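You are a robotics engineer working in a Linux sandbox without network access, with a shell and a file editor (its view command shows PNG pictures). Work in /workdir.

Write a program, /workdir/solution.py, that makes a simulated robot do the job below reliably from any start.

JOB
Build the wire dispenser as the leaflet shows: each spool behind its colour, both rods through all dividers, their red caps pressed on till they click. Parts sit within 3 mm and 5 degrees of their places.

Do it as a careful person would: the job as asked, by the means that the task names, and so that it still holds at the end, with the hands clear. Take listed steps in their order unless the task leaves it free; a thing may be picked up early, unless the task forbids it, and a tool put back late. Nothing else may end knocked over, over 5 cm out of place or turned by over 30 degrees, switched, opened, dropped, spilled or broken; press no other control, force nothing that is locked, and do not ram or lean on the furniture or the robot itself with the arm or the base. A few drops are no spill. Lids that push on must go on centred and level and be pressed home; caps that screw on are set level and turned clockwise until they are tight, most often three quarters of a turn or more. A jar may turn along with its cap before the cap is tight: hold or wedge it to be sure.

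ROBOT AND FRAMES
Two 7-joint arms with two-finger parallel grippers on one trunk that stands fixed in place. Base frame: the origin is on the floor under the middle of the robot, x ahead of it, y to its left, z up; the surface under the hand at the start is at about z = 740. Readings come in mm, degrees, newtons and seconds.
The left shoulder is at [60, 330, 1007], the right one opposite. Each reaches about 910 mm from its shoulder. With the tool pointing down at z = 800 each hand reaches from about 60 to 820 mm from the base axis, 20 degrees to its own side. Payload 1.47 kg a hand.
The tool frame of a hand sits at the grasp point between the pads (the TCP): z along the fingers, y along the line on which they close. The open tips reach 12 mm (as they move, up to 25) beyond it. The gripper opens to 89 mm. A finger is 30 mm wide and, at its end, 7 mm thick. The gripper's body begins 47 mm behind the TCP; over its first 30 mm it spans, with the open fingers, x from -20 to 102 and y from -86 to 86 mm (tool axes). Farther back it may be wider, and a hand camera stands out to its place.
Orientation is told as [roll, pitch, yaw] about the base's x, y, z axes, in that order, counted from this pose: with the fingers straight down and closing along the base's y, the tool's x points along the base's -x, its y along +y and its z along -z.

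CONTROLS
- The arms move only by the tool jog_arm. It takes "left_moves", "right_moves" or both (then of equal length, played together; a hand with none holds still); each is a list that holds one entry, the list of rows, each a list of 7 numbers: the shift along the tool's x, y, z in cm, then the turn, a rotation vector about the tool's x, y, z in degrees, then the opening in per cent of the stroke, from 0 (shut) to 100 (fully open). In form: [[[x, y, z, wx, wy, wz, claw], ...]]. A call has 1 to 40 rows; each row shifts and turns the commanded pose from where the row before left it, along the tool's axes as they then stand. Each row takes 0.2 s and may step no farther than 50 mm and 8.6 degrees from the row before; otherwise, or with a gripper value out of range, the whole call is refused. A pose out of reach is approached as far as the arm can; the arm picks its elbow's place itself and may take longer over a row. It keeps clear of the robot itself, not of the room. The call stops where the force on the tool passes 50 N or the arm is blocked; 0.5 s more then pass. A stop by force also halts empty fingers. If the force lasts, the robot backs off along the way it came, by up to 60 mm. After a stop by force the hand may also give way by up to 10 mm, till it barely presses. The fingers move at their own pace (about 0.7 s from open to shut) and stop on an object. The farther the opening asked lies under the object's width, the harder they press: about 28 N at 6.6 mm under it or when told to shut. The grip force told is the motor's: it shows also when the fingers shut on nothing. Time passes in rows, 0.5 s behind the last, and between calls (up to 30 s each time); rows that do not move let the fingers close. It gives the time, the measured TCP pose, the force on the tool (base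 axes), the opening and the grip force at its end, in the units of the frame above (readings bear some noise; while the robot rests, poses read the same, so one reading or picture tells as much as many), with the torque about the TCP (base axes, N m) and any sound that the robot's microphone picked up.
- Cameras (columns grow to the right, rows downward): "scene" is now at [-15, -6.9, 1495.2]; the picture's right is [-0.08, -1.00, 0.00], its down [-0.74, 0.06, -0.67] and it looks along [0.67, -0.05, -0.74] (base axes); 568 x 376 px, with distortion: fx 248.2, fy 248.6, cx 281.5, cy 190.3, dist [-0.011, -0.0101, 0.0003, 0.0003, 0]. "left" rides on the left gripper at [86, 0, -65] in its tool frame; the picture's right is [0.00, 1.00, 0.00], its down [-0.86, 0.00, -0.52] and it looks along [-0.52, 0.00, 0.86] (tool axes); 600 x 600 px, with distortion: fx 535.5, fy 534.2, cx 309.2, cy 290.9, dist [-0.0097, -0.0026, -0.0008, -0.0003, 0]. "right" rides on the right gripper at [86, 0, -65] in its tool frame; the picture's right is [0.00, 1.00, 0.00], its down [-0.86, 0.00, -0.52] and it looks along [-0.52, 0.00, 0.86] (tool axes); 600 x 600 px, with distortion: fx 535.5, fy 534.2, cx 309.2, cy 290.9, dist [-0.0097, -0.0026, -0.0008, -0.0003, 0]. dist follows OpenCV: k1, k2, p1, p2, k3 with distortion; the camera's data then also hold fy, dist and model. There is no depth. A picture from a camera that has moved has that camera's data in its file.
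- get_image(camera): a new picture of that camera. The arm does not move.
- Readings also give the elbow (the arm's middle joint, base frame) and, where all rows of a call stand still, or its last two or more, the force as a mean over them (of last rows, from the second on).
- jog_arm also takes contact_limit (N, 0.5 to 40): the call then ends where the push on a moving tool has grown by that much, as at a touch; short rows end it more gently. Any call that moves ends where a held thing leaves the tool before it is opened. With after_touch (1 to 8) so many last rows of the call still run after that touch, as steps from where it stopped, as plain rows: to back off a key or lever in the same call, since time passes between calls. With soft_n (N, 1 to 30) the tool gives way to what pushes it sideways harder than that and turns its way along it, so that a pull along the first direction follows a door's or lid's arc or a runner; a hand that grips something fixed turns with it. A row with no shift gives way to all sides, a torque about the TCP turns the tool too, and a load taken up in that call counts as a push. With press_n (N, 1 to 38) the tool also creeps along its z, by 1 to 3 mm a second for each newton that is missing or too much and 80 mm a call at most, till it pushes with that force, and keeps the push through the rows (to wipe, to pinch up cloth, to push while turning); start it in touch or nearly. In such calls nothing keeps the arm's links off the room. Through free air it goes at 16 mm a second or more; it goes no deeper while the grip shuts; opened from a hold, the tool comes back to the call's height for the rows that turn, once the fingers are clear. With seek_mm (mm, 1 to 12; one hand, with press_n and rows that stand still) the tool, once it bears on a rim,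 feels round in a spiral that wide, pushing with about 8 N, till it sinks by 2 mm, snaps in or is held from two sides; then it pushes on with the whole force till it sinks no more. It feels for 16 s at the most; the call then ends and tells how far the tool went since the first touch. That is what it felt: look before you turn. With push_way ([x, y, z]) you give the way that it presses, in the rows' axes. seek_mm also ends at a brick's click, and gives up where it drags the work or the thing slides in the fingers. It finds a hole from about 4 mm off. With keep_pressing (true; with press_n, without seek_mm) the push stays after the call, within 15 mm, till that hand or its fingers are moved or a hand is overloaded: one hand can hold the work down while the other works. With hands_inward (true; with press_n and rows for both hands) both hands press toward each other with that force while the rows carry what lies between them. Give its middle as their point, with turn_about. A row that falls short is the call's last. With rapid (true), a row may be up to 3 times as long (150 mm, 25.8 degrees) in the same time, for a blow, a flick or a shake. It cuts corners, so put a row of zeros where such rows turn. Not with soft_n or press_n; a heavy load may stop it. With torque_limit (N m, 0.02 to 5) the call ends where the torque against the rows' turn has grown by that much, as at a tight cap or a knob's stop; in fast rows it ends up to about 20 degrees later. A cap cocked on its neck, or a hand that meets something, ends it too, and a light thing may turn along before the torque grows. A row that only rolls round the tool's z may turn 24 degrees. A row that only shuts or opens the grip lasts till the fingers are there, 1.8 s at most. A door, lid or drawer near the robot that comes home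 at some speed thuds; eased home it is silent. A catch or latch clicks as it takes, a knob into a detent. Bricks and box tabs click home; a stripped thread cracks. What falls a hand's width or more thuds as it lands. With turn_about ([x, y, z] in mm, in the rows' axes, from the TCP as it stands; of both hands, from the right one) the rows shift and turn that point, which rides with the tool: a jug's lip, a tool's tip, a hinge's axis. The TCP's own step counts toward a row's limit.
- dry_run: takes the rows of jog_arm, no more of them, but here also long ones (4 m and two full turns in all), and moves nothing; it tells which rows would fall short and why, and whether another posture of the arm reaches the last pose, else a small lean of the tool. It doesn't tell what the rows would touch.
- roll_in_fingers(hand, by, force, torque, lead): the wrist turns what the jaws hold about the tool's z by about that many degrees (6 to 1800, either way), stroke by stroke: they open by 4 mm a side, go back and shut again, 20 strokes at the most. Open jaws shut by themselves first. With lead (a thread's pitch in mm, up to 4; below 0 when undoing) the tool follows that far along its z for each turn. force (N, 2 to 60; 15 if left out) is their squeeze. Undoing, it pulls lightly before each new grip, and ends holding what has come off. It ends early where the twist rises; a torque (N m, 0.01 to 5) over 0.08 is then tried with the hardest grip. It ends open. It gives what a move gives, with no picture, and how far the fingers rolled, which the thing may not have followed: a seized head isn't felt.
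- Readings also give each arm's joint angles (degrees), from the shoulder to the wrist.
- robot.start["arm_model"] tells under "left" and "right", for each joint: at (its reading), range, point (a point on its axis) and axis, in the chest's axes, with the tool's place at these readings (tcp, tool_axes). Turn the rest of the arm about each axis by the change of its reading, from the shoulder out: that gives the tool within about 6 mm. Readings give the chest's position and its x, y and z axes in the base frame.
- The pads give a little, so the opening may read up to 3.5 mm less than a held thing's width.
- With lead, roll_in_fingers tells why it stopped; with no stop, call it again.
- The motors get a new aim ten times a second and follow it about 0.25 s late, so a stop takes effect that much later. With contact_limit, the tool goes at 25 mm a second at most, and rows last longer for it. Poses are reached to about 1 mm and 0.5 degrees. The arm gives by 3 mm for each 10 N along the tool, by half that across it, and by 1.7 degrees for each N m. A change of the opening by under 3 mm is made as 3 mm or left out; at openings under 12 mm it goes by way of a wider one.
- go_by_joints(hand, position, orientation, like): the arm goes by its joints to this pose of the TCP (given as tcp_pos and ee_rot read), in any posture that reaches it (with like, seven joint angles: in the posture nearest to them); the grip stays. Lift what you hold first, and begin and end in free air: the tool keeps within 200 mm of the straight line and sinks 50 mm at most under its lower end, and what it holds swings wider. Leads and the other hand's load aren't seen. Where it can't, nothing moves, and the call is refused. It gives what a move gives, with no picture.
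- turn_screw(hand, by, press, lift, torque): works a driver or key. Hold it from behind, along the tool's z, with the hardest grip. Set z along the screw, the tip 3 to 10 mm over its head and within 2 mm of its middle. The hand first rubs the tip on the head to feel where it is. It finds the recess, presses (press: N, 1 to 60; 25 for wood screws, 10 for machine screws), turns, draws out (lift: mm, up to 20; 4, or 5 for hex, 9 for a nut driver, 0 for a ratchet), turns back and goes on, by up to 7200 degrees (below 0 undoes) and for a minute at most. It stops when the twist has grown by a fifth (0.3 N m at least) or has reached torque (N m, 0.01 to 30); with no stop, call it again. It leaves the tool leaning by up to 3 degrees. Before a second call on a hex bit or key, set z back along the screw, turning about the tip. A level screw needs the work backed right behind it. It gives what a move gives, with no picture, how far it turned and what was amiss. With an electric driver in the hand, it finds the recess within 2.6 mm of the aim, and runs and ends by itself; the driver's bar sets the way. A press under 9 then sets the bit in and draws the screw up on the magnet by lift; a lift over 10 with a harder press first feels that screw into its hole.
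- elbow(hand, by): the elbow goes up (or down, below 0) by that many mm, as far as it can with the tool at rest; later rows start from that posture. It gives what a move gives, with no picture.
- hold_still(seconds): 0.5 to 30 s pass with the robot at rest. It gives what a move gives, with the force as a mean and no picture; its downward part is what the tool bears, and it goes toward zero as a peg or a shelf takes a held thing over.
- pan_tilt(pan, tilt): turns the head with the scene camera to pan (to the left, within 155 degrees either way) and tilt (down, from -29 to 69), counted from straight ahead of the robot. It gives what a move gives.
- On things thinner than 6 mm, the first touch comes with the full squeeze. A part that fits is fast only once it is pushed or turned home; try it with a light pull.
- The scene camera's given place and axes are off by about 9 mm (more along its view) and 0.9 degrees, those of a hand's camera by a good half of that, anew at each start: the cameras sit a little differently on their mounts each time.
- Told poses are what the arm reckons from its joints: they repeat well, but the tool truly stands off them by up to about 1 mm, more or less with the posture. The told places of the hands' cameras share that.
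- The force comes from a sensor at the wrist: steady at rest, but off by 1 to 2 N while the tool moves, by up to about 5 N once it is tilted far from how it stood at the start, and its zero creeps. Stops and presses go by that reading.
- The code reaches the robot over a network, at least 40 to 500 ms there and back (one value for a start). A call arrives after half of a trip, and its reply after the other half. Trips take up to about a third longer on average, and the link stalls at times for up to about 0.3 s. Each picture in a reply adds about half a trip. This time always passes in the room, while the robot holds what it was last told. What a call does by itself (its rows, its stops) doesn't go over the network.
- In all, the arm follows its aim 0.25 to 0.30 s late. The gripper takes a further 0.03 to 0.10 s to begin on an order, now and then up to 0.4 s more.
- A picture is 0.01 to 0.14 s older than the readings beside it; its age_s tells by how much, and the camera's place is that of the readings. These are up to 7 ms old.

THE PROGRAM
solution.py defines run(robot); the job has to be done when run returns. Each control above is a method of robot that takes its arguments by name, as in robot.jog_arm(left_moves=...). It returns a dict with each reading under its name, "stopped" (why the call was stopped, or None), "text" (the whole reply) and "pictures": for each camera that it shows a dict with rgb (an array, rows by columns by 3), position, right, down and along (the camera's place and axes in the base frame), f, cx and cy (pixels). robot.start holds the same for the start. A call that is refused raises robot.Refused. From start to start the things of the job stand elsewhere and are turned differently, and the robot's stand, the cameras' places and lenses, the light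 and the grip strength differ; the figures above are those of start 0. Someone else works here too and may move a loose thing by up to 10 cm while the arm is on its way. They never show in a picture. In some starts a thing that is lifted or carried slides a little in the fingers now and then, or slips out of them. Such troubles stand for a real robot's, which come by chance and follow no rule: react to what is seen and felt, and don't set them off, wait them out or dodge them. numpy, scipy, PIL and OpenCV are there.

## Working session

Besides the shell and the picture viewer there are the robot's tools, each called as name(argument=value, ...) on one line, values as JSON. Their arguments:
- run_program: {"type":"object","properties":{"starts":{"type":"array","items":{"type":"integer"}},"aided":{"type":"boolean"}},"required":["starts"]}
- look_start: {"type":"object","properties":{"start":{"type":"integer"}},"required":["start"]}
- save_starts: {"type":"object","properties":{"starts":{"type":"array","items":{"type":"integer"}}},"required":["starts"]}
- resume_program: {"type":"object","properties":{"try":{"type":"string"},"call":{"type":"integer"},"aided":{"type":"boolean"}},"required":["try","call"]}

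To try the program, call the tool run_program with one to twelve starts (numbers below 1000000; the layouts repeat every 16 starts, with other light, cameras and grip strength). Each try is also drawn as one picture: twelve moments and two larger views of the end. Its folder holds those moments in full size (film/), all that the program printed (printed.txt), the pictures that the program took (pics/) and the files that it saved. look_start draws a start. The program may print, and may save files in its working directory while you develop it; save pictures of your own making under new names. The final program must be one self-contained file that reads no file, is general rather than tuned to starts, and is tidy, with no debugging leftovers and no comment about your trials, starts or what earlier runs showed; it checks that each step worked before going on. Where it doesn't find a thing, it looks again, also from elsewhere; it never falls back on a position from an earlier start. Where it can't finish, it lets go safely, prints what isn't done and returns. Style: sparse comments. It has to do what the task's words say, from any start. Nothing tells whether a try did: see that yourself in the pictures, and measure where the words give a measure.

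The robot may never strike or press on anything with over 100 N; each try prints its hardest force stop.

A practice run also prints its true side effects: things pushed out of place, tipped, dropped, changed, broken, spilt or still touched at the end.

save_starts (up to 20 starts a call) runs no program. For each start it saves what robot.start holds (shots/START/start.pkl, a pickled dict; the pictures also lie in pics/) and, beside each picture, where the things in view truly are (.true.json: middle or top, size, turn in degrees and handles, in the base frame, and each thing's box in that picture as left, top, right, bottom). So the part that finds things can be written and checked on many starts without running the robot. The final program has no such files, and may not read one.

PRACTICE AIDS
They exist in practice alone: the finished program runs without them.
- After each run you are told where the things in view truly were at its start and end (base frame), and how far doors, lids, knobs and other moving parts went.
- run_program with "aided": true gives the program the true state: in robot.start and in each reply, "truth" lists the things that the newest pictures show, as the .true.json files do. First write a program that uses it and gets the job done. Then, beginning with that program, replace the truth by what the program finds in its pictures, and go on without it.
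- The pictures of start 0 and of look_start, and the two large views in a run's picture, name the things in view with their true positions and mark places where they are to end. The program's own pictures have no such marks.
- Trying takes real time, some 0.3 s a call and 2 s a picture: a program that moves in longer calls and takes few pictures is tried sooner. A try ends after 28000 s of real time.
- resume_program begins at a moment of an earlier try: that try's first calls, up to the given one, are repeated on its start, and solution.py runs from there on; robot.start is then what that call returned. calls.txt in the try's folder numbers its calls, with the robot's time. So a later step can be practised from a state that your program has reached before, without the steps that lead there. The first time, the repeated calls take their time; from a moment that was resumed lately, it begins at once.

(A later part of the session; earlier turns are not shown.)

```bash
cd /workdir && cat src/50_arm.py src/60_bench.py
```

```text
# ---------------------------------------------------------------- arms

class Chain:
    """An arm's kinematics. The robot follows a path with the least joint motion, and so does this."""

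    def __init__(self, model, chest):
        self.zero, self.range = np.array(model['at']), np.array(model['range'])
        self.points, self.axes = apply(chest, model['point']), unit(np.array(model['axis'])) @ chest[:3, :3].T
        self.home = chest @ frame(model['tcp'], np.array(model['tool_axes']).T)

    def forward(self, joints):
        turns = Rotation.from_rotvec(self.axes * (joints - self.zero)[:, None], degrees=True).as_matrix()
        T, points, axes = np.eye(4), [], []
        for point, axis, R in zip(self.points, self.axes, turns):
            points.append(apply(T, point))
            axes.append(T[:3, :3] @ axis)
            T = T @ frame(point - R @ point, R)
        pose = T @ self.home
        jacobian = np.vstack([np.radians(np.cross(axes, pose[:3, 3] - points)).T, np.transpose(axes)])
        return pose, points[3], jacobian

    def toward(self, joints, goal):
        for _ in range(3):
            pose, _, jacobian = self.forward(joints)
            error = np.r_[goal[:3, 3] - pose[:3, 3], offset(goal @ inv(pose))[3:]]
            joints = joints + np.clip(np.linalg.pinv(jacobian) @ error, -25, 25)
        return joints

    def swivel(self, joints, way):
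        """Postures with the same tool pose, in small steps of the elbow one way round."""
        pose, last, out = self.forward(joints)[0], None, []
        for _ in range(12):
            spare = np.linalg.svd(self.forward(joints)[2])[2][-1]
            last = spare * (way if last is None else np.sign(spare @ last))
            joints = self.toward(joints + 12 * last, pose)
            out.append(joints)
        return out


class Arm:
    def __init__(self, rig, name):
        self.rig, self.name = rig, name
        self.side = 1 if name == 'left' else -1
        self.chain = Chain(rig.last['arm_model'][name], frame(rig.last['chest position'], np.transpose(rig.last['chest axes'])))
        self.claw = 0.0 if self.read('grip_force') > 10 else min(self.opening, STROKE)
        self.mount, self.gains = np.eye(4), np.ones(3)
        self.shape = self.held = self.width = None
        self.take_aim(self.pose)

    def read(self, what):
        return self.rig.last[f'{self.name}_{what}']

    @property
    def pose(self):
        R = Rotation.from_euler('xyz', self.read('ee_rot'), degrees=True).as_matrix()
        return frame(self.read('tcp_pos'), R) @ DOWN

    @property
    def joints(self):
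        return np.array(self.read('joint angles'), float)

    @property
    def opening(self):
        return self.read('opening')

    @property
    def force(self):
        return np.array(self.read('ft_force'), float)

    def take_aim(self, pose):
        # The yaw is kept unwrapped, on the side of the wrist's end stop where the wrist now is.
        guess = self.side * (180 + self.joints[6])
        self.aim, self.yaw = pose, guess + wrap(heading(pose @ DOWN) - guess)

    def reaches(self, pose, slack=0.0):
        axis = pose[:3, 2]
        way = pose[:3, 3] - 247 * axis - self.chain.points[0]
        wrist = way - 76 * unit(way - axis * (way @ axis))
        return np.linalg.norm(wrist) < 636 - slack

    def path(self, goals, step):
        """Poses along straight legs through the goals, and the yaw at the end."""
        poses, yaw0 = [self.aim], self.yaw
        for goal in goals:
            start, yaw1 = poses[-1], yaw0 + wrap(heading(goal @ DOWN) - yaw0)
            if abs(yaw1 - yaw0) > 30:
                yaw1 = 180 * self.side + wrap(yaw1 - 180)
            tilt0, tilt1 = (offset(turn(z=-yaw) @ T @ DOWN)[3:] for yaw, T in ((yaw0, start), (yaw1, goal)))
            angle = np.hypot(yaw1 - yaw0, np.linalg.norm(tilt1 - tilt0))
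            count = int(max(apart(start, goal) / step, angle / min(8.0, max(2.0, step / 5.2)))) + 1
            poses += [shift(*(start[:3, 3] * (1 - t) + goal[:3, 3] * t)) @ turn(z=yaw0 * (1 - t) + yaw1 * t)
                      @ turn(*(tilt0 * (1 - t) + tilt1 * t)) @ DOWN for t in np.arange(1, count + 1) / count]
            yaw0 = yaw1
        return poses, yaw0

    def rows(self, path):
        moves = [offset(inv(a) @ b) for a, b in zip(path, path[1:])]
        return [[*map(float, m[:3] / 10), *map(float, m[3:]), float(self.claw / STROKE * 100)] for m in moves]

    def move(self, *goals, opening=None, step=42.0, touch=None, rest=2):
        """Straight legs through the goals. Returns whether the hand got there without a stop."""
        if opening is not None:
            self.claw = opening
        path, self.yaw = self.path(goals, step)
        path += path[-1:] * rest
        rows, limit = self.rows(path), {'contact_limit': touch} if touch else {}
        for first in range(0, len(rows), 40):
            reply = self.rig.call('jog_arm', **{f'{self.name}_moves': [rows[first:first + 40]]}, **limit)
            stopped = reply['stopped'] or 'out of reach' in reply['text']
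            if stopped:
                self.resume(path[first:first + 41], "row's line" in reply['text'])
            if self.shape and self.opening < self.width - 2.5:
                raise Slipped(self)
            if stopped:
                return False
        self.aim = path[-1]
        if np.linalg.norm(self.force) < 3.5:
            if apart(self.aim, self.pose) > 3:
                log('  SHORT', offset(inv(self.aim) @ self.pose)) #dbg
                self.take_aim(self.pose)
                return False
            self.aim = self.aim @ nudge(0.25 * bool(rest) * offset(inv(self.aim) @ self.pose))
        return True

    def resume(self, path, on_line):
        here = self.pose
        nearest = min(range(1, len(path)), key=lambda i: apart(path[i], here) + apart(path[i - 1], here)
                      - apart(path[i], path[i - 1]) + np.linalg.norm(offset(inv(path[i]) @ here)[3:]))
        a, b = path[nearest - 1], path[nearest]
        if on_line and apart(a, b) > 0.01:
            way = unit(b[:3, 3] - a[:3, 3])
            here = frame(a[:3, 3] + way * (way @ (here[:3, 3] - a[:3, 3])), b[:3, :3])
        self.take_aim(here)

    def go(self, *goals, **options):
        if not self.move(*goals, **options):
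            raise Trouble(f'the {self.name} hand did not get where it was sent')

    def grip(self, opening):
        self.move(opening=opening, rest=3)

    def strain(self, joints, path):
        """How far the elbow would stray, or a joint near its stop, along this path; below 0 is fine."""
        worst = -np.inf
        for pose in path:
            joints = self.chain.toward(joints, pose)
            room = np.minimum(joints - self.chain.range[:, 0], self.chain.range[:, 1] - joints)
            worst = max(worst, self.side * self.chain.forward(joints)[1][1] - ELBOW_OUT[self.name],
                        abs(joints[2]) - 45, 4 * (8 - room.min()))
        return worst

    def mind_elbow(self, path):
        """Swings the elbow first, if this path would carry it toward the wall or a joint's stop."""
        now = self.strain(self.joints, path)
        if now <= 0:
            return
        swings = [postures[:n + 1] for postures in (self.chain.swivel(self.joints, way) for way in (1, -1))
                  for n in range(len(postures))]
        best, swing = min(((self.strain(s[-1], path) + len(s), s) for s in swings), key=lambda s: s[0])
        log('  elbow', self.name, round(now), '->', round(best), len(swing), swing[-1].round()) #dbg
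        if best > now - 3:
            return
        angles = Rotation.from_matrix((self.aim @ DOWN)[:3, :3]).as_euler('xyz', degrees=True)
        for like in swing[::-3][::-1]:
            try:
                self.rig.call('go_by_joints', hand=self.name, position=self.aim[:3, 3].tolist(),
                              orientation=angles.tolist(), like=like.tolist())
            except self.rig.robot.Refused:
                log('  refused') #dbg
                break
        self.take_aim(self.pose)

    def travel(self, goal, clear_z=0.0, opening=None):
        """Up to clear_z, across, and down to the goal."""
        up, over = self.aim.copy(), goal.copy()
        up[2, 3], over[2, 3] = max(up[2, 3], clear_z), max(over[2, 3], clear_z)
        if apart(up, self.aim) > 1:
            self.go(up, rest=0)
        across = self.path([over], 40)[0][1:]
        legs = [across[first:first + 7] for first in range(0, len(across), 7)]
        if apart(over, goal) > 1:
            legs[-1].append(goal)
        for leg in legs:
            self.mind_elbow(leg)
            self.go(*leg, opening=opening, rest=2 * (leg is legs[-1]))

    def look(self):
        picture = self.rig.robot.get_image(camera=self.name)['pictures'][self.name]
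        solids = [s for arm in self.rig.arms for s in hand_solid(arm.pose, arm.opening)]
        return View(picture, self.mount, self.gains, solids)

    def viewpoint(self, target, distance, yaw=180.0, slant=0.0, roll=0.0):
        """A tool pose whose camera looks at target; slant 0 is straight down, more looks past the fingers."""
        eye = np.array([86.0, 0, -65]) + distance * np.array([-0.517, 0, 0.856])
        way = unit((np.asarray(target) - self.chain.points[0]) * (1, 1, 0))
        for swing in range(0, 45, 4):
            R = turn(*(swing * np.cross(way, (0, 0, 1)))) @ turn(z=yaw) @ turn(x=roll) @ tool(0, 31 - slant)
            pose = shift(*(np.asarray(target) - R[:3, :3] @ eye)) @ R
            if self.reaches(pose, 10):
                return pose
        raise Trouble(f'the {self.name} hand cannot reach a place to look from')


class Rig:
    def __init__(self, robot):
        self.robot, self.last, self.clicks = robot, robot.start, 0
        self.arms = [Arm(self, 'left'), Arm(self, 'right')]

    def call(self, name, **arguments):
        self.last = getattr(self.robot, name)(**arguments)
        self.clicks += 'click' in self.last['text'].lower()
        return self.last

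    def together(self, goals, step, rest=2):
        """Moves both hands in one call. Returns whether it ran without a stop."""
        count = int(max(apart(arm.aim, goal) for arm, goal in zip(self.arms, goals)) / step) + 1
        moves = {}
        for arm, goal in zip(self.arms, goals):
            way = offset(inv(arm.aim) @ goal)
            path = [arm.aim @ nudge(way * min(n / count, 1)) for n in range(count + rest + 1)]
            moves[f'{arm.name}_moves'] = [arm.rows(path)]
        stopped = self.call('jog_arm', **moves)['stopped']
        for arm, goal in zip(self.arms, goals):
            arm.take_aim(arm.pose if stopped else goal)
        return not stopped


# ---------------------------------------------------------------- the bench: looking, picking, aligning

class Bench:
    def __init__(self, robot):
        self.rig = Rig(robot)
        self.left, self.right = self.rig.arms
        self.base = shift(600, 0, TABLE_Z + BASE_H)
        self.colours = None
        self.placed = {}
        self.sighted = {}
        self.dropped_at = None

    @property
    def table_z(self):
        return self.base[2, 3] - BASE_H

    @property
    def parts(self):
        return [(BASE, np.eye(4)), *self.placed.values()]

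    def other(self, arm):
        return self.right if arm is self.left else self.left

    def clear_z(self, arm, below=0.0):
        return self.base[2, 3] + TOP + 50 + below

    def park(self, arm):
        spot = shift(460, arm.side * np.clip(arm.side * self.base[1, 3] + 320, 260, 440), self.table_z + 280)
        if apart(arm.aim, spot) > 30:
            arm.travel(spot @ tool(180, 15), self.clear_z(arm))

    def send(self, arm, goal, opening=None):
        """Travels there, with the other hand parked if it is in the way."""
        way = np.linspace(arm.aim[:2, 3], goal[:2, 3], 12)
        if np.linalg.norm(way - self.other(arm).aim[:2, 3], axis=1).min() < 290:
            self.park(self.other(arm))
        arm.travel(goal, self.clear_z(arm), opening)

    def look_at(self, arm, target, distance, yaw=180.0, slant=0.0, roll=0.0):
        self.send(arm, arm.viewpoint(target, distance, yaw, slant, roll), None if arm.shape else STROKE)
        return arm.look()

    def wake(self):
        for arm in self.rig.arms:
            arm.travel(frame((460, 260 * arm.side, TABLE_Z + 280), arm.aim[:3, :3]), self.clear_z(arm))
        for arm in self.rig.arms:
            arm.travel(shift(*arm.aim[:3, 3]) @ tool(180, 15), opening=STROKE)

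    def sweep(self, first):
        """Views of the whole table, beginning near first, each by the nearer free hand."""
        spots = [(x, y) for x in (620, 400) for y in self.base[1, 3] + np.arange(-330, 331, 220)]
        for x, y in [first, *sorted(spots, key=lambda s: np.hypot(*np.subtract(s, first)))]:
            arm = self.left if y > -30 else self.right
            arm = self.other(arm) if arm.shape else arm
            try:
                view = self.look_at(arm, (x, y, self.table_z + 20), 400)
            except Trouble:
                continue
            yield view

    def find_base(self):
        loaded = [(shape, pose) for shape, pose in self.placed.values()]
        for view in self.sweep(self.base[:2, 3]):
            pose = base_in(view, self.base[2, 3], loaded)
            if pose is not None:
                self.base = level(shift(z=self.base[2, 3] - pose[2, 3]) @ pose)
                log('base found', offset(self.base)) #dbg
                return
        raise Trouble('the base was not found')

    def calibrate(self, arm):
        """Finds how the camera really sits on the hand, from several views of the empty base."""
        views, poses = [], []
        for y, yaw, slant, roll, distance in ((0, 180, 0, 0, 270), (0, 180, 30, 0, 240), (25, 115, 12, 0, 270),
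                                              (0, 180, 10, -22, 260), (-25, 245, 12, 0, 270), (0, 180, -18, 0, 260)):
            view = self.look_at(arm, apply(self.base, (0, y * arm.side, 0)), distance, yaw * arm.side, slant,
                                roll * arm.side)
            pose = base_in(view, self.base[2, 3])
            if pose is not None:
                views.append(view)
                poses.append(pose)
        result = calibrate(views, poses) if len(views) >= 4 else None
        if result is None:
            raise BaseLost(f'the {arm.name} camera could not be checked against the base')
        arm.mount, self.base = result
        arm.gains = arm.gains * white_gains(views[0], self.base)
        log('mount', arm.name, len(views), offset(arm.mount), 'base', offset(self.base), arm.gains) #dbg

    def register(self, view, solids=()):
        """Moves the view into the base's frame, by the assembly as it shows there."""
        pose, share = search(Group(self.parts, (BASE, DIVIDER)), [view], self.base,
                             [(4, 1.3), (4, 1.3), (0, 1), (0, 1), (0, 1), (1, 1)], (3, 3, 0.7, 0.15, 0.15, 1), solids, 1)
        log('   register', offset(inv(self.base) @ pose), round(share, 2)) #dbg
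        if share < 0.5:
            raise BaseLost('the base is not where it was')
        self.base = level(shift(z=self.base[2, 3] - pose[2, 3]) @ pose)
        view.move_by(inv(pose))
        return view

    def station(self, arm, target, yaw, slant, distance=290.0):
        """A viewpoint given in the base's frame."""
        return arm.viewpoint(apply(self.base, target), distance, heading(self.base) + yaw, slant)

    def in_assembly(self, pose):
        x, y, z = (inv(self.base) @ pose)[:3, 3]
        return abs(x) < 66 and abs(y) < 116

    def prepare(self):
        self.wake()
        for arm in (self.right, self.left):
            for _ in range(4):
                try:
                    if arm is self.right or _:
                        self.find_base()
                    self.calibrate(arm)
                    break
                except BaseLost:
                    continue
            else:
                raise Trouble('the cameras could not be checked against the base')
        self.colours = tag_colours(self.view_of(self.left, (0, 0, 0), 260, 180, 15), np.eye(4))
        log('colours', self.colours) #dbg

    def view_of(self, arm, target, distance, yaw, slant, roll=0.0, solids=()):
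        """A view of the assembly, in the base's frame."""
        view = self.look_at(arm, apply(self.base, target), distance, heading(self.base) + yaw, slant, roll)
        return self.register(view, [(self.base @ pose, lo, hi) for pose, lo, hi in solids])

    def hold(self, arm, shape, pose, grasp, width):
        """Goes down to the grasp, shuts, and checks the width of what the fingers met."""
        goal = pose @ grasp
        arm.go(shift(z=14) @ goal, step=12, rest=0)
        if not arm.move(goal, step=2.5, touch=5):
            short = arm.pose[2, 3] - goal[2, 3]
            arm.go(shift(z=1.2 if short < 3 else 50) @ arm.aim)
            if short >= 3:
                raise Trouble('the fingers met something on the way down')
        opening = arm.claw
        arm.grip(0.0)
        if not width - 3.5 < arm.opening < width + 2:
            arm.grip(opening)
            arm.go(shift(z=50) @ arm.aim)
            raise Trouble('the fingers did not close on the part')
        arm.shape, arm.held, arm.width = shape, inv(arm.pose) @ pose, arm.opening

    def let_go(self, arm, opening, rise=45.0):
        arm.shape = arm.held = None
        arm.grip(opening)
        arm.go(shift(z=rise) @ arm.aim, step=15)

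    def measure(self, arm, stations, spans, prior, own=True):
        """Finds how the part sits in the hand, relative to the base, from both hands' cameras."""
        watcher, views = self.other(arm), []
        for station in stations:
            goal = self.station(watcher, *station)
            if apart(watcher.aim, goal) > 12:
                watcher.travel(goal, self.clear_z(watcher), STROKE)
            views.append(self.register(watcher.look(), arm.shape.solid(arm.pose @ arm.held, 4)))
        if own:
            views.append(self.register(arm.look(), arm.shape.solid(arm.pose @ arm.held, 4)))
        guess, solids = self.load_at(arm), solids_of(self.parts)
        pose, share = search(arm.shape, views, guess, spans, prior, solids, 2)
        log('   held', offset(inv(guess) @ pose), 'at', offset(pose), [round(support(arm.shape, [v], pose, solids), 2) for v in views]) #dbg
        keep('measure', views, arm.shape, pose, self.parts) #dbg
        if share < 0.5:
            raise Trouble('the held part is not where it should be')
        arm.held = inv(arm.pose) @ self.base @ pose

    def aim_for(self, arm, pose):
        return self.base @ pose @ inv(arm.held)

    def load_at(self, arm):
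        return inv(self.base) @ arm.pose @ arm.held
```

```bash
cd /workdir && cat src/70_job.py; cat dev/shim.py build.sh resume.sh dev/lg.sh dev/km.py
```

```text
# ---------------------------------------------------------------- the steps of the leaflet

JIGGLE = [(0, 0), (0, 0), (1, 0), (-1, 0), (0, 1), (0, -1), (1, 1), (-1, -1), (1, -1), (-1, 1)]


def facing(pose, yaw):
    """The same part, turned by half a turn if that brings its heading nearer to yaw."""
    return pose @ turn(z=180) if abs(wrap(heading(pose) - yaw)) > 90 else pose


def pinch(point, yaw, lean, opening):
    """The tool pose, in a part's frame, that puts the fingertips at this point."""
    return shift(*point) @ tool(yaw, lean) @ shift(z=-tip_reach(opening))


def pusher(end, side):
    """Shut fingers whose edge touches this point of a rod's axis, from the left (1) or the right (-1)."""
    return pinch(np.add(end, (0, 15 * side, -8)), 180 + 90 * side, 0, 0)


class Step:
    """One part on its way to its seat, which is given in the base's frame."""
    least_lean = 0

    def __init__(self, bench, name, seat, hand):
        self.bench, self.name, self.seat = bench, name, seat
        self.arm = getattr(bench, hand)
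        self.watcher = bench.other(self.arm)

    def wanted(self, found):
        return True

    def candidates(self):
        """Parts of this kind: those sighted before, then whatever a sweep of the table shows."""
        bench = self.bench
        known = bench.sighted.setdefault(self.shape, [])
        first = apply(bench.base, (*self.stock, 0)) if bench.dropped_at is None else bench.dropped_at
        views = bench.sweep(first[:2])
        while True:
            for found in sorted(known, key=lambda f: apart(f[0], bench.base)):
                if self.wanted(found):
                    known[:] = [other for other in known if other is not found]
                    yield found[0]
            view = next(views, None)
            if view is None:
                return
            known[:] = [found for found in self.detect(view, bench.table_z) if not bench.in_assembly(found[0])]
            log('sighted', [(offset(f[0])[[0, 1, 2, 5]].round(1).tolist(), round(f[1], 2), *f[2:]) for f in known]) #dbg

    def grasp_for(self, pose):
        for lean in range(self.least_lean, 33, 2):
            grasp = pinch(self.point, self.yaw, lean, self.width)
            places = pose, self.bench.base @ self.seat
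            if all(self.arm.reaches(shift(z=rise) @ at @ grasp, 4) for at in places for rise in (0, 100)):
                return grasp
        raise Trouble('the part is out of reach')

    def approach(self, pose):
        """Checks the part from above and again from the hover; returns its pose and the grasp."""
        bench, arm = self.bench, self.arm
        at = pose @ self.grasp_for(pose)
        views = [bench.look_at(arm, apply(at, (0, 0, 25)), 230, heading(at @ DOWN), 8)]
        pose, share = self.refit(views, pose, 8)
        log('  near', offset(pose), round(share, 2)) #dbg
        if share < 0.55:
            raise Trouble('the part is not where it was seen')
        grasp = self.grasp_for(pose)
        if apart(pose, bench.base) > 200:
            self.watcher.travel(bench.station(self.watcher, *self.stations[0]), bench.clear_z(self.watcher), STROKE)
        arm.travel(shift(z=45) @ pose @ grasp, opening=self.width + 11)
        views.append(arm.look())
        pose, _ = self.refit(views, pose, 3)
        shares = [support(self.shape, [view], pose, self.hiding(pose)) for view in views]
        log('  hover', offset(pose), np.round(shares, 2)) #dbg
        keep('approach', views, self.shape, pose, []) #dbg
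        if min(shares) < 0.4:
            raise Trouble('the part is not where it was seen')
        return level(pose), grasp

    def hiding(self, pose):
        return []

    def fetch(self):
        for pose in self.candidates():
            try:
                pose, grasp = self.approach(self.upright(pose))
            except Trouble as trouble:
                log('  !', trouble) #dbg
                continue
            self.bench.dropped_at = None
            self.bench.hold(self.arm, self.shape, pose, grasp, self.width)
            self.arm.go(shift(z=18) @ self.arm.aim, step=6, rest=0)
            return
        raise Trouble('the part was not found')

    def upright(self, pose):
        return facing(level(pose), heading(self.bench.base))

    def at(self, x=0.0, y=0.0, z=0.0):
        """The tool pose that holds the part so far off its seat."""
        return self.bench.aim_for(self.arm, self.seat @ shift(x, y, z))

    def off_seat(self):
        return (inv(self.seat) @ self.bench.load_at(self.arm))[:3, 3]

    def measure(self):
        self.bench.measure(self.arm, self.stations, self.spans, self.prior, own=self.shape is not ROD)

    def seen_near_seat(self, views, middle, spans, prior):
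        """The part's offset from its seat, or None if it does not show there."""
        solids = solids_of(self.bench.parts)
        pose, share = search(self.shape, views, self.seat @ shift(*middle), spans, prior, solids, 3)
        log('   seated', offset(inv(self.seat) @ pose), round(share, 2)) #dbg
        keep('seated', views, self.shape, pose, self.bench.parts) #dbg
        return offset(inv(self.seat) @ pose) if share > 0.55 else None


class DividerStep(Step):
    shape, width, point, yaw, least_lean, stock = DIVIDER, 8, (0, 0, DIVIDER_H - 17), 180, 10, (60, 290)
    detect, refit = staticmethod(upright_dividers), staticmethod(upright_divider)
    spans, prior = [(4, 2), (0, 1), (4, 2), (0, 1), (4, 2), (0, 1)], (4, 1.5, 4, 0.5, 4, 0.7)

    def __init__(self, bench, slot):
        super().__init__(bench, f'divider {slot + 1}', shift(0, SLOTS[slot], -SLOT_DEPTH), 'left')
        self.stations = [((0, SLOTS[slot], 35), 90, 54, 300)]

    def hiding(self, pose):
        return lower_part(pose)

    def insert(self):
        arm = self.arm
        arm.travel(self.at(z=SLOT_DEPTH + 22), self.bench.clear_z(arm, 58))
        self.measure()
        for dx, dy in 0.7 * np.array(JIGGLE):
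            arm.go(self.at(z=SLOT_DEPTH + 5), step=8)
            self.measure()
            arm.go(self.at(dx, dy, SLOT_DEPTH + 2.5), step=1.5)
            log('   entry', self.off_seat()) #dbg
            if arm.move(self.at(dx, dy, SLOT_DEPTH - 5), step=1.2, touch=9, rest=1):
                arm.move(self.at(z=-2), step=1.5, touch=6, rest=1)
            log('   ended', self.off_seat()) #dbg
            if self.off_seat()[2] < 3:
                return self.bench.let_go(arm, 19)
        raise Trouble('the divider does not go into its slot')

    def done(self):
        view = self.bench.view_of(self.arm, apply(self.seat, (0, 0, 60)), 220, 180, 22, -8, DIVIDER.solid(self.seat, 3))
        off = self.seen_near_seat([view], (0, 0, 4), [(0, 1), (1, 1), (4, 2), (2, 2), (0, 1), (0, 1)], (1, 1, 5, 2, 2, 0.5))
        return off is not None and np.linalg.norm(off[:3]) < 2.5 and np.linalg.norm(off[3:]) < 4.5


class SpoolStep(Step):
    shape, width, point, yaw, least_lean, stock = SPOOL, 25, (0, 0, 16), 180, 6, (60, -290)
    detect, refit = staticmethod(rolling_spools), staticmethod(rolling_spool)
    spans, prior = [(4, 2), (0, 1), (4, 2), (0, 1), (0, 1), (0, 1)], (4, 1.5, 4, 0.5, 0.01, 0.7)

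    def __init__(self, bench, bay):
        self.colour = bench.colours[bay]
        super().__init__(bench, f'the {self.colour} spool', shift(0, BAYS[bay], AXLE_Z), 'right')
        self.stations = [((0, BAYS[bay], 70), 270, 54, 300)]

    def wanted(self, found):
        return found[2] == self.colour

    def insert(self):
        arm, bench, rim = self.arm, self.bench, TOP + 25 - AXLE_Z
        arm.travel(self.at(z=rim + 14), bench.clear_z(arm, 30))
        self.measure()
        for dx, dy in 0.7 * np.array(JIGGLE):
            arm.go(self.at(z=rim + 3), step=8)
            self.measure()
            start = self.at(0, dx or dy, rim)
            arm.go(start, step=1.5)
            log('   entry', self.off_seat()) #dbg
            # The fingers are wider than the bay: they stop just over the dividers, and the notches do the rest.
            tips = apply(start, [(x, 0, tip_reach(25)) for x in (-15, 15)])[:, 2].min()
            end = shift(z=bench.base[2, 3] + TOP + 1.0 - tips) @ start
            if arm.move(shift(z=-14) @ start, step=1.2, touch=3, rest=1):
                arm.move(end, step=2.5, touch=3)
            log('   ended', self.off_seat()) #dbg
            if arm.pose[2, 3] - end[2, 3] < 4:
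                return bench.let_go(arm, 36)
        raise Trouble('the spool does not go into its notches')

    def done(self):
        view = self.bench.view_of(self.arm, self.seat[:3, 3], 220, 180, 28, 0, SPOOL.solid(self.seat))
        off = self.seen_near_seat([view], (0, 0, 8), [(0, 1), (1, 1), (10, 2), (0, 1), (0, 1), (0, 1)], (0.5, 1, 8, 1.5, 0.01, 1))
        return off is not None and abs(off[2]) < 2.8 and wire_colour(view, self.seat @ nudge(off)) == self.colour


class RodStep(Step):
    shape, width, point, yaw, stock = ROD, 6, (0, 70, -7), 90, (-70, -290)
    detect, refit = staticmethod(lying_rods), staticmethod(lying_rod)
    spans, prior = [(1, 1), (4, 2), (3, 1), (2, 0.5), (0, 1), (0, 1)], (2, 4, 4, 3, 0.01, 0.7)

    def __init__(self, bench, x):
        super().__init__(bench, f"the {'rear' if x > 0 else 'front'} rod", shift(x, -OUTER, HOLE_Z - 0.4), 'right')
        self.stations = [((x, -OUTER - 35, HOLE_Z), 270, 45, 300), ((x, -OUTER - 35, HOLE_Z), 310, 52, 300)]

    def upright(self, pose):
        return level(pose)

    def insert(self):
        arm, bench = self.arm, self.bench
        arm.travel(self.at(y=-35 - SHAFT), self.at()[2, 3])
        arm.go(self.at(y=-16 - SHAFT), step=10)
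        self.measure()
        for dx, dz in 1.5 * np.array(JIGGLE):
            arm.go(self.at(y=-7 - SHAFT), step=8)
            self.stations.reverse()
            self.measure()
            self.watcher.travel(bench.station(self.watcher, (0, 20, HOLE_Z), 270, 45))
            arm.go(self.at(dx, -3 - SHAFT, dz), step=1.5)
            log('   entry', self.off_seat()) #dbg
            if arm.move(self.at(dx, 12 - SHAFT, dz), step=1.5, touch=3, rest=1):
                arm.move(self.at(y=94 - SHAFT), step=2.5, touch=3)
            log('   ended', self.off_seat()) #dbg
            out = -self.off_seat()[1]
            if out < SHAFT - 84:
                bench.let_go(arm, 16, 30)
                return self.push_home(out)
        raise Trouble('the rod does not go into its holes')

    def behind_head(self, out):
        return self.bench.base @ pusher(apply(self.seat, (0, -HEAD - out, 0)), -1)

    def push_home(self, out):
        arm, start = self.arm, self.behind_head(out + 9)
        arm.travel(shift(z=22) @ start, start[2, 3] + 35, 0.0)
        arm.go(start, step=4, touch=4)
        if arm.move(self.behind_head(5), step=3, touch=5):
            arm.move(self.behind_head(-0.7), step=1.5, touch=4)
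        back = shift(*(-7 * self.bench.base[:3, 1])) @ arm.aim
        arm.go(back, shift(z=45) @ back, step=10)

    def done(self):
        view = self.bench.view_of(self.arm, apply(self.seat, (0, -10, 0)), 220, 180, 10, 0, ROD.solid(self.seat))
        off = self.seen_near_seat([view], (0, -8, 0), [(1, 1), (10, 1), (0, 1), (0, 1), (0, 1), (0, 1)], (0.7, 5, 0.7, 0.2, 0.01, 0.2))
        return off is not None and abs(off[1]) < 2.8


class CapStep(Step):
    shape, width, point, yaw, stock = CAP, 16, (0, 9, -3.5), 270, (-60, 270)
    detect, refit = staticmethod(lying_caps), staticmethod(lying_cap)
    spans, prior = [(1, 1), (3, 1), (3, 1), (6, 3), (0, 1), (0, 1)], (1.5, 3, 3, 2, 0.01, 0.7)

    def __init__(self, bench, rod):
        super().__init__(bench, f'the cap of {rod.name}', rod.seat @ shift(y=2 * OUTER + CAP_L / 2), 'left')
        self.rod, self.clicked = rod, False
        self.stations = [(apply(self.seat, (0, -8, 0)), 90, 45, 300)]

    def approach(self, pose):
        view = self.bench.look_at(self.arm, pose[:3, 3], 190, 180, 5)
        near = [found[0] for found in lying_caps(view, self.bench.table_z) if apart(found[0], pose) < 20]
        if not near:
            raise Trouble('the cap is not where it was seen')
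        return super().approach(self.upright(near[0]))

    def insert(self):
        arm, bench, tip = self.arm, self.bench, SHAFT - 2 * OUTER
        arm.travel(self.at(y=tip + 14), self.at()[2, 3])
        self.measure()
        arm.go(self.at(y=tip + 6), step=4)
        self.measure()
        backing = self.rod.behind_head(9)
        self.watcher.travel(shift(z=22) @ backing, backing[2, 3] + 35, 0.0)
        self.watcher.go(backing, step=4, touch=4)
        self.watcher.move(self.rod.behind_head(-0.5), step=1.5, touch=3)
        for dx, dz in 1.2 * np.array(JIGGLE):
            arm.go(self.at(dx, tip + 3, dz), step=1.5)
            log('   entry', self.off_seat()) #dbg
            if arm.move(self.at(dx, tip - 5, dz), step=1.0, touch=3):
                arm.move(self.at(y=2), step=1.0, touch=3)
            out = self.off_seat()[1]
            log('   ended', self.off_seat(), arm.force, self.watcher.force) #dbg
            if out < 7:
                bench.let_go(arm, 26, 30)
                return self.press(out)
        raise Trouble('the cap does not go onto its rod')

    def press(self, out):
        """One hand pushes the cap and the other the rod's head, so that the loose base bears nothing."""
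        bench, rig, along = self.bench, self.bench.rig, self.bench.base[:3, 1]
        ends = [bench.base @ pusher(apply(self.seat, (0, CAP_L / 2 + out, 0)), 1), self.rod.behind_head(0)]
        start = shift(*(8 * along)) @ ends[0]
        self.arm.travel(shift(z=22) @ start, start[2, 3] + 30, 0.0)
        self.arm.go(start, step=4, touch=4)
        self.arm.move(ends[0], step=1.5, touch=3)
        clicks = rig.clicks
        for _ in range(30):
            force = max(abs(arm.force @ along) for arm in rig.arms)
            if rig.clicks > clicks or force > 45:
                break
            drift = (self.watcher.pose[:3, 3] - ends[1][:3, 3]) @ along
            goals = []
            for arm, end in zip(rig.arms, ends):
                error = offset(inv(end) @ arm.pose) * (0, 1, 1, 1, 1, 1)
                inward = arm.side * (2.5 if force < 38 else 1.2) + 0.6 * drift
                goals.append(shift(*(-inward * along)) @ arm.aim @ nudge(-0.7 * error))
            moved = rig.together(goals, 1.5)
            log('   press', [a.force for a in rig.arms], [offset(inv(e) @ a.pose) for a, e in zip(rig.arms, ends)], rig.clicks - clicks) #dbg
            if not moved:
                break
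        self.clicked = rig.clicks > clicks
        clear = [shift(*(5 * arm.side * along)) @ end for arm, end in zip(rig.arms, ends)]
        rig.together(clear, 4)
        rig.together([shift(z=50) @ pose for pose in clear], 12)

    def done(self):
        view = self.bench.view_of(self.arm, self.seat[:3, 3], 200, 180, 10, 0, CAP.solid(self.seat))
        off = self.seen_near_seat([view], (0, 4, 0), [(1, 1), (8, 1), (0, 1), (0, 1), (0, 1), (0, 1)], (1, 5, 0.7, 1, 0.01, 1))
        return off is not None and self.clicked and abs(off[1]) < 2.8


def steps_for(bench):
    rods = [RodStep(bench, x) for x in (HOLE_X, -HOLE_X)]
    return [*(DividerStep(bench, slot) for slot in range(len(SLOTS))), *(SpoolStep(bench, bay) for bay in range(len(BAYS))),
            *rods, *(CapStep(bench, rod) for rod in rods)]


def carry_out(bench, step):
    for attempt in range(3):
        try:
            if not step.arm.shape:
                if attempt and step.done():
                    return
                step.fetch()
            step.insert()
            if step.done():
                return
            raise Trouble('not seated')
        except Slipped as trouble:
            log('  !!', trouble, step.arm.pose[:3, 3]) #dbg
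            print('SLIP', step.name, step.arm.pose[:3, 3].round()) #dbg
            bench.dropped_at = step.arm.pose[:3, 3]
            bench.sighted.clear()
            bench.let_go(step.arm, step.width + 11)
    raise Trouble(f'{step.name} could not be put in')


def run(robot):
    bench = Bench(robot)
    if restore(bench): bench.prepare = lambda: None #dbg
    bench.prepare()
    for step in steps_for(bench):
        if step.name not in bench.placed:
            snapshot(bench, step.name) #dbg
            carry_out(bench, step)
            bench.placed[step.name] = step.shape, step.seat
    for arm in bench.rig.arms:
        bench.park(arm)

# ---- development shim
import pickle as _pk, time as _time
_LOG = open('log.txt', 'w')
np.set_printoptions(precision=2, suppress=True, linewidth=170)
def log(*a): print(' '.join(str(x) for x in a).replace('np.float64', ''), file=_LOG, flush=True)
_SH = dict(BASE=BASE, DIVIDER=DIVIDER, SPOOL=SPOOL, ROD=ROD, CAP=CAP); _NM = {v: k for k, v in _SH.items()}
_STATE = globals().get('_STATE')
def snapshot(job, *tag):
    n = job.rig.robot.n; log('==', *tag, 'call', n)
    st = dict(n=n, model=job.rig.robot.start['arm_model'], job={k: v for k, v in vars(job).items() if k not in ('rig', 'left', 'right', 'placed', 'sighted')},
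              placed={k: (_NM[s], p) for k, (s, p) in job.placed.items()},
              arms=[{k: (_NM.get(v) if k == 'shape' else v) for k, v in vars(a).items() if k not in ('rig', 'chain')} for a in job.rig.arms], last={k: v for k, v in job.rig.last.items() if k != 'pictures'})
    _pk.dump(st, open(f'state_{n}.pkl', 'wb'))
def restore(job):
    if not _STATE: return False
    vars(job).update(_STATE['job']); job.placed = {k: (_SH[s], p) for k, (s, p) in _STATE['placed'].items()}
    for a, d in zip(job.rig.arms, _STATE['arms']): vars(a).update(d); a.shape = _SH.get(a.shape)
    return True
_KEPT = [0]
def keep(tag, views, shape, pose, parts):
    _KEPT[0] += 1; ims = []
    for v in views:
        im = (np.clip(v.rgb / np.percentile(v.rgb, 99.5), 0, 1) ** 0.75 * 255).astype(np.uint8)
        for sh, at, so, good in ([(Group(parts, (BASE, DIVIDER)), np.eye(4), shape.solid(pose, 3), (0, 255, 255))] if parts else []) + [(shape, pose, solids_of(parts), (0, 255, 0))]:
            P, T = visible_edges(sh, v, at, so)
            if not len(P): continue
            _, _, found, off = find_edges(sh, v, at, P, T, 3)
            for q, ok in zip(v.project(apply(at, P)), found & (abs(off) < 1.3)):
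                cv2.circle(im, tuple(int(c) for c in np.round(q * 16)), 14, good if ok else (255, 0, 255), -1, cv2.LINE_AA, 4)
        ims.append(im)
    cv2.imwrite(f'k{_KEPT[0]:03d}_{tag}.jpg', np.hstack(ims)[..., ::-1], [cv2.IMWRITE_JPEG_QUALITY, 88]); log(f'      k{_KEPT[0]:03d}')
class _Rec:
    def __init__(s, robot):
        s._r = robot; s.start = robot.start; s.Refused = robot.Refused; s.n = 0; s.pics = 0
        
        if _STATE: s.start = dict(_STATE['last'], arm_model=_STATE['model']); s.n = _STATE['n']
        s._f = open('replies.pkl', 'wb'); s._dump('start', {}, s.start)
    def _dump(s, name, kw, r):
        r = dict(r)
        if r.get('pictures'): r['pictures'] = {c: {k: v for k, v in p.items() if k != 'rgb'} for c, p in r['pictures'].items()}
        _pk.dump((name, kw, r), s._f); s._f.flush()
    def __getattr__(s, name):
        def f(**kw):
            r = getattr(s._r, name)(**kw); s.n += 1; s._dump(name, kw, r)
            if name == 'get_image':
                s.pics += 1; log(f'  #{s.n} pic {s.pics}', kw['camera'])
            elif 'time_s' in r:
                for h in ('left', 'right'):
                    if h + '_moves' in kw or kw.get('hand') == h:
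                        ex = [l for l in r['text'].split('\n') if not l.startswith(('left_', 'right_', 'chest', 'head', 'time_s', 'stops so')) and 'joints allow' not in l]
                        log(f'  #{s.n} {h[0]}', r[h+'_tcp_pos'], r[h+'_ee_rot'], 'F', r[h+'_ft_force'], 'op', r[h+'_opening'], r[h+'_grip_force'], 'elb', [int(x) for x in r[h+'_elbow']], 'j7', int(r[h+'_joint angles'][6]), 't', r['time_s'], ' | '.join(ex)[:230])
            return r
        return f
_run = run
def run(robot):
    try: _run(_Rec(robot))
    except Exception as e:
        import traceback; log(traceback.format_exc()); print('FAILED', repr(e))
        if not isinstance(e, Trouble): raise
#!/bin/bash
# build.sh [extra files]: development build; build.sh final: the program alone
cd /workdir
cat src/*.py | grep -v '#dbg$' > dev/sol.py
if [ "$1" = final ]; then cp dev/sol.py solution.py; else cat src/*.py "$@" dev/shim.py > solution.py; fi
python3 -m py_compile solution.py && rm -rf __pycache__
#!/bin/bash
# resume.sh run call [extra files]: development build that starts from a saved state
cd /workdir; r=$1; n=$2; shift; shift
python3 -c "print('import pickle as _p\n_STATE = _p.loads(%r)' % open('runs/$r/state_$n.pkl','rb').read())" > /tmp/state.py
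./build.sh "$@" /tmp/state.py
#!/bin/bash
# lg.sh run 'from' 'to' : compact log
sed -n "/$2/,/${3:-ZZZZ}/p" /workdir/runs/$1/log.txt | grep -v ' pic \|register\|^      k\|^sighted' | sed 's/ elb \[[^]]*\] j7 [-0-9]* t [0-9.]*//; s/the force on the tool changed by as much.*/TOUCH/; s/, / /g; s/hardest press of base trunk or arm so far/HP/' | cut -c1-${W:-200}
import sys,cv2,numpy as np,glob
# km.py run scale cols k-numbers...
run,sc,cols=sys.argv[1],float(sys.argv[2]),int(sys.argv[3]); ims=[]
for k in sys.argv[4:]:
    if k[0]=='p':
        f=glob.glob(f'/workdir/runs/{run}/pics/{int(k[1:]):03d}_*.png')[0]; im=cv2.imread(f); im=(np.clip(im/np.percentile(im,99.5),0,1)**0.75*255).astype(np.uint8); im=cv2.resize(im,(600,600))
    else: im=cv2.imread(glob.glob(f'/workdir/runs/{run}/k{int(k):03d}_*.jpg')[0])
    for x in range(0,im.shape[1],600):
        t=im[:,x:x+600].copy(); cv2.putText(t,k,(4,20),0,0.7,(0,255,255),2); ims.append(t)
while len(ims)%cols: ims.append(ims[0]*0)
im=np.vstack([np.hstack(ims[i:i+cols]) for i in range(0,len(ims),cols)])
cv2.imwrite('/workdir/pics/m1.png',cv2.resize(im,None,fx=sc,fy=sc,interpolation=cv2.INTER_AREA))
```

```bash
cd /workdir && W=260 dev/lg.sh 010_start11 '== the cap of the rear' | tail -n 45; echo; W=220 dev/lg.sh 010_start13 '== the rear rod' | tail -n 22; echo; W=260 dev/lg.sh 010_start2 '== divider 5' | tail -n 30
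```

```text
   press [array([-5.  35.1  8.3]) array([ -1.4 -33.6   1.2])] [array([-1.81  1.72 -0.15  0.1   0.3  -0.18]) array([ 0.26 -0.14  0.15  0.    0.    0.22])] 0
  #506 l [613.0 6.1 835.5] [0.2 0.1 -89.9] F [-4.8 38.0 8.5] op 0.0 22.0 
  #506 r [612.2 -240.9 835.4] [0.0 0.2 89.6] F [-0.7 -37.0 1.4] op 0.0 22.2 
   press [array([-4.8 38.   8.5]) array([ -0.7 -37.    1.4])] [array([-1.81  1.22  0.05 -0.2   0.1  -0.08]) array([ 0.16 -0.34  0.15 -0.    0.2   0.42])] 0
  #507 l [612.5 6.1 835.4] [0.3 0.1 -89.8] F [-4.2 39.0 8.6] op 0.0 21.9 
  #507 r [612.5 -240.6 835.3] [-0.1 0.1 90.1] F [-0.7 -38.0 1.4] op 0.0 22.1 
   press [array([-4.2 39.   8.6]) array([ -0.7 -38.    1.4])] [array([-1.81  0.72  0.15 -0.3   0.1  -0.18]) array([-0.14 -0.64  0.25  0.1   0.1  -0.08])] 0
  #508 l [612.5 5.8 835.5] [0.3 0.3 -89.6] F [-3.6 40.7 7.9] op 0.0 22.3 
  #508 r [612.0 -240.8 835.3] [0.0 0.2 90.0] F [-0.1 -39.7 0.1] op 0.0 22.0 
   press [array([-3.6 40.7  7.9]) array([ -0.1 -39.7   0.1])] [array([-2.11  0.72  0.05 -0.3   0.3  -0.38]) array([ 0.06 -0.14  0.25 -0.    0.2   0.02])] 0
  #509 l [612.8 5.7 835.5] [-0.3 0.4 -89.9] F [-3.5 42.6 9.1] op 0.0 21.9 
  #509 r [611.8 -241.0 835.5] [0.0 0.3 89.9] F [-0.2 -41.9 0.3] op 0.0 22.0 
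   press [array([-3.5 42.6  9.1]) array([ -0.2 -41.9   0.3])] [array([-2.21  1.02  0.05  0.3   0.4  -0.08]) array([ 0.26  0.06  0.05 -0.    0.3   0.12])] 0
  #510 l [612.6 5.9 835.4] [0.0 0.0 -89.6] F [-3.0 43.4 8.2] op 0.0 22.5 
  #510 r [612.0 -240.8 835.5] [0.0 0.4 89.8] F [-0.1 -42.9 0.3] op 0.0 21.9 
   press [array([-3.  43.4  8.2]) array([ -0.1 -42.9   0.3])] [array([-2.01  0.82  0.15  0.    0.   -0.38]) array([ 0.06 -0.14  0.05 -0.    0.4   0.22])] 0
  #511 l [612.7 5.8 835.4] [-0.2 0.1 -90.0] F [-3.6 44.9 8.4] op 0.0 22.0 
  #511 r [612.3 -241.0 835.4] [0.0 0.2 89.9] F [-0.1 -43.7 0.2] op 0.0 21.7 
   press [array([-3.6 44.9  8.4]) array([ -0.1 -43.7   0.2])] [array([-2.11  0.92  0.15  0.2   0.1   0.02]) array([ 0.26 -0.44  0.15 -0.    0.2   0.12])] 0
  #512 l [612.5 6.3 835.3] [0.2 -0.1 -90.0] F [-2.8 46.0 8.7] op 0.0 21.5 
  #512 r [612.3 -240.5 835.5] [-0.1 0.1 89.9] F [0.0 -45.5 1.0] op 0.0 22.2 
   press [array([-2.8 46.   8.7]) array([  0.  -45.5   1. ])] [array([-1.61  0.72  0.25 -0.2  -0.1   0.02]) array([-0.24 -0.44  0.05  0.1   0.1   0.12])] 0
  #513 l [611.6 12.9 836.0] [-0.1 -0.2 -90.2] F [-0.7 0.5 0.1] op 0.0 22.5 
  #513 r [611.9 -245.2 835.6] [-0.3 0.2 89.9] F [0.4 -0.3 -0.6] op 0.0 21.5 
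  #514 l [611.4 13.1 885.2] [-0.1 -0.2 -90.2] F [-0.6 0.5 -0.1] op 0.0 22.7 
  #514 r [611.4 -245.2 884.9] [-0.3 0.2 89.9] F [0.4 -0.4 -0.3] op 0.0 22.0 
  #515 r [522.5 -358.4 963.1] [-0.1 8.7 142.6] F [-0.3 -0.1 -0.5] op 0.0 21.8 
  #516 r [459.6 -438.7 1020.1] [-0.1 15.3 -179.9] F [0.0 0.1 -0.1] op 0.0 22.3 
  #517 l [599.8 -4.7 906.2] [0.1 11.2 -138.2] F [-0.6 0.7 0.0] op 88.8 0.1 
  elbow left 1 -> -38 5 [ 38.  33.  -3.  82. -10.  62.  82.]
  #518 l [599.7 -4.6 906.1] [0.0 11.1 -138.4] F [-0.7 0.4 -0.2] op 88.8 0.0 
  #519 l [600.7 -4.5 906.8] [-0.1 11.4 -138.5] F [-0.6 0.9 0.2] op 88.8 0.1 
  #520 l [588.6 -19.2 922.7] [0.2 21.0 -180.0] F [-0.5 0.9 0.3] op 88.8 0.0 
   seated [-0.22  3.55  0.42 -0.14 -0.   -0.26] 1.0
Traceback (most recent call last):
  File "solution.py" line 1536 in run
    try: _run(_Rec(robot))
         ~~~~^^^^^^^^^^^^^
  File "solution.py" line 1476 in run
    carry_out(bench step)
    ~~~~~~~~~^^^^^^^^^^^^^
  File "solution.py" line 1459 in carry_out
    raise Trouble('not seated')
<run_path>.Trouble: not seated


  #435 r [611.4 -96.8 870.9] [-0.1 -0.1 89.8] F [-0.3 0.1 0.1] op 16.1 0.1 
  #436 r [612.6 -201.7 857.8] [-0.1 -0.1 89.8] F [-0.4 0.3 0.1] op 0.0 22.7 
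  #437 r [612.8 -201.7 835.4] [-0.1 -0.1 89.8] F [-0.2 0.4 0.1] op 0.0 22.6 
  #438 r [612.2 -93.9 835.6] [-0.1 0.0 90.2] F [-0.2 0.0 0.2] op 0.0 22.8 
  #439 r [612.2 -89.6 835.9] [-0.1 0.1 90.2] F [-0.2 -2.2 0.7] op 0.0 21.8 
  #440 r [612.5 -95.3 880.6] [-0.1 0.0 90.2] F [-0.1 0.1 0.1] op 0.0 22.5 
  #441 l [519.4 262.6 1001.2] [-0.2 1.6 -138.6] F [-0.3 0.2 0.3] op 88.9 0.1 
  #442 l [459.8 350.8 1019.9] [0.0 14.8 -179.9] F [0.7 0.1 -0.7] op 88.9 0.0 
  #443 r [602.8 -82.3 914.4] [0.1 11.2 138.5] F [0.0 0.4 0.5] op 88.9 0.0 
  #444 r [593.6 -69.4 943.6] [0.0 21.1 179.8] F [0.3 -0.5 1.3] op 88.9 0.2 
   seated [ 0.5  -7.01 -0.04 -0.    0.    0.03] 0.59
Traceback (most recent call last):
  File "solution.py" line 1536 in run
    try: _run(_Rec(robot))
         ~~~~^^^^^^^^^^^^^
  File "solution.py" line 1476 in run
    carry_out(bench step)
    ~~~~~~~~~^^^^^^^^^^^^^
  File "solution.py" line 1459 in carry_out
    raise Trouble('not seated')
<run_path>.Trouble: not seated
```

```bash
cd /workdir && for r in 11 7 13 2; do echo == $r; grep -c . runs/010_start$r/log.txt; grep 'leant\|  elbow\|SHORT\|refused' runs/010_start$r/log.txt | cut -c1-220 | head -20; done; ls runs/010_start11 | head -100 | tr '\n' ' '
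```

```text
== 11
835
  elbow left 5 -> 4 1 [  36.   -3.   -5.  114.   -0.   69. -148.]
  elbow right 14 -> -12 4 [  42.  -29.  -21.  122.  -10.   85. -156.]
  elbow left 3 -> -12 2 [  9. -25.   2. 137.  -3.  54.  12.]
  elbow left 4 -> -37 6 [ 39.  32.  -2.  85.   8.  48. -18.]
  elbow left 4 -> -38 5 [ 53.  29.   2.  96. -50.  52. 105.]
  elbow right 1 -> -31 6 [-11. -23.  -6. 135.   2.  53. -17.]
  elbow left 26 -> -18 3 [ 10.   2.  25. 118. -13.  46.  43.]
  elbow left 11 -> -22 3 [  1. -26.   9. 137.   2.  53.   9.]
  elbow left 51 -> -10 5 [ 46.  42. -16.  60.  25.  69. 117.]
  elbow left 49 -> -16 4 [  5.   3.  18. 108.  -3.  68.  66.]
  elbow left 57 -> 1 5 [ 53.  40. -24.  62.  28.  74. 119.]
  elbow left 71 -> -14 6 [ -2.   3.  25. 107.  -3.  69.  66.]
  elbow left 1 -> -38 5 [ 38.  33.  -3.  82. -10.  62.  82.]
== 7
428
  elbow left 5 -> 5 1 [  36.   -5.   -6.  112.   -1.   73. -149.]
  elbow right 35 -> 3 10 [ 145. -101.  -41.   97.  -98.  140. -126.]
  elbow right 20 -> -5 1 [ 144. -105.  -34.  113.  -82.  147. -106.]
  elbow right 62 -> 13 3 [ 147. -108.  -30.  111.  -81.  149.  -53.]
  elbow right 89 -> 3 12 [ 49. -21. -38. 126.  -6.  67. -60.]
  elbow left 1 -> -10 1 [  0. -26.   4. 138.   1.  53.   4.]
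  elbow left 7 -> -34 5 [36. 42. -7. 68.  4. 70. 30.]
  elbow right 1 -> -33 5 [ 10. -27. -10. 138.  -6.  54.   3.]
== 13
697
  elbow left 42 -> 11 12 [-114.  -95.   43.  122.   66.  132.  117.]
  elbow right 38 -> 5 9 [ 141.  -97.  -43.   93.  -98.  137. -132.]
  elbow left 6 -> -5 3 [-126. -107.   32.  113.   83.  150.  126.]
  elbow left 11 -> -3 4 [-123. -104.   35.  110.   78.  145.   73.]
  elbow left 9 -> 0 3 [-111. -103.   40.  115.   74.  132.   25.]
  elbow left 10 -> -18 12 [ -6. -24.  17. 134.  -0.  58.  33.]
  elbow right 30 -> -4 2 [ 147. -107.  -31.  113.  -84.  150. -106.]
  elbow right 70 -> 9 3 [ 143. -106.  -33.  111.  -79.  145.  -54.]
  elbow right 91 -> 0 12 [ 45. -20. -34. 126.  -4.  67. -62.]
  elbow left 10 -> -34 5 [31. 36. -4. 78.  2. 66. 27.]
  elbow left 71 -> -20 5 [  3.  -6.  18. 123.  -7.  52.  25.]
  elbow right 2 -> -37 5 [ 10. -26.  -3. 137.  -4.  54.   9.]
== 2
263
  elbow left 12 -> 2 1 [  31.  -12.   -5.  118.   -1.   74. -154.]
  elbow right 13 -> -11 4 [  45.  -24.  -22.  124.   -9.   79. -154.]
  elbow left 2 -> -14 2 [  10.  -14.   -0.  123.   -0.   71. -170.]
  elbow left 10 -> -12 2 [  3. -25.   7. 137.   1.  53.  10.]
  elbow left 5 -> -35 5 [40. 43. -6. 68.  4. 65. 33.]
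  SHORT [ 0.41  0.08 -3.11  0.09  0.02  0.26]
  SHORT [-0.72  0.18  3.02 -0.02  0.1  -0.49]
calls.txt film film.png k001_approach.jpg k002_measure.jpg k003_measure.jpg k004_seated.jpg k005_approach.jpg k006_measure.jpg k007_measure.jpg k008_measure.jpg k009_seated.jpg k010_approach.jpg k011_measure.jpg k012_measure.jpg k013_seated.jpg k014_approach.jpg k015_measure.jpg k016_measure.jpg k017_seated.jpg k018_approach.jpg k019_measure.jpg k020_measure.jpg k021_seated.jpg k022_approach.jpg k023_measure.jpg k024_measure.jpg k025_seated.jpg k026_approach.jpg k027_measure.jpg k028_measure.jpg k029_seated.jpg k030_approach.jpg k031_measure.jpg k032_measure.jpg k033_seated.jpg k034_approach.jpg k035_measure.jpg k036_measure.jpg k037_seated.jpg k038_approach.jpg k039_measure.jpg k040_measure.jpg k041_seated.jpg k042_approach.jpg k043_measure.jpg k044_measure.jpg k045_seated.jpg k046_approach.jpg k047_measure.jpg k048_measure.jpg k049_seated.jpg k050_approach.jpg k051_measure.jpg k052_measure.jpg k053_seated.jpg k054_approach.jpg k055_measure.jpg k056_measure.jpg k057_seated.jpg log.txt pics printed.txt replies.pkl solution.py state_121.pkl state_148.pkl state_178.pkl state_206.pkl state_234.pkl state_267.pkl state_293.pkl state_321.pkl state_347.pkl state_373.pkl state_418.pkl state_460.pkl state_60.pkl state_89.pkl 
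```

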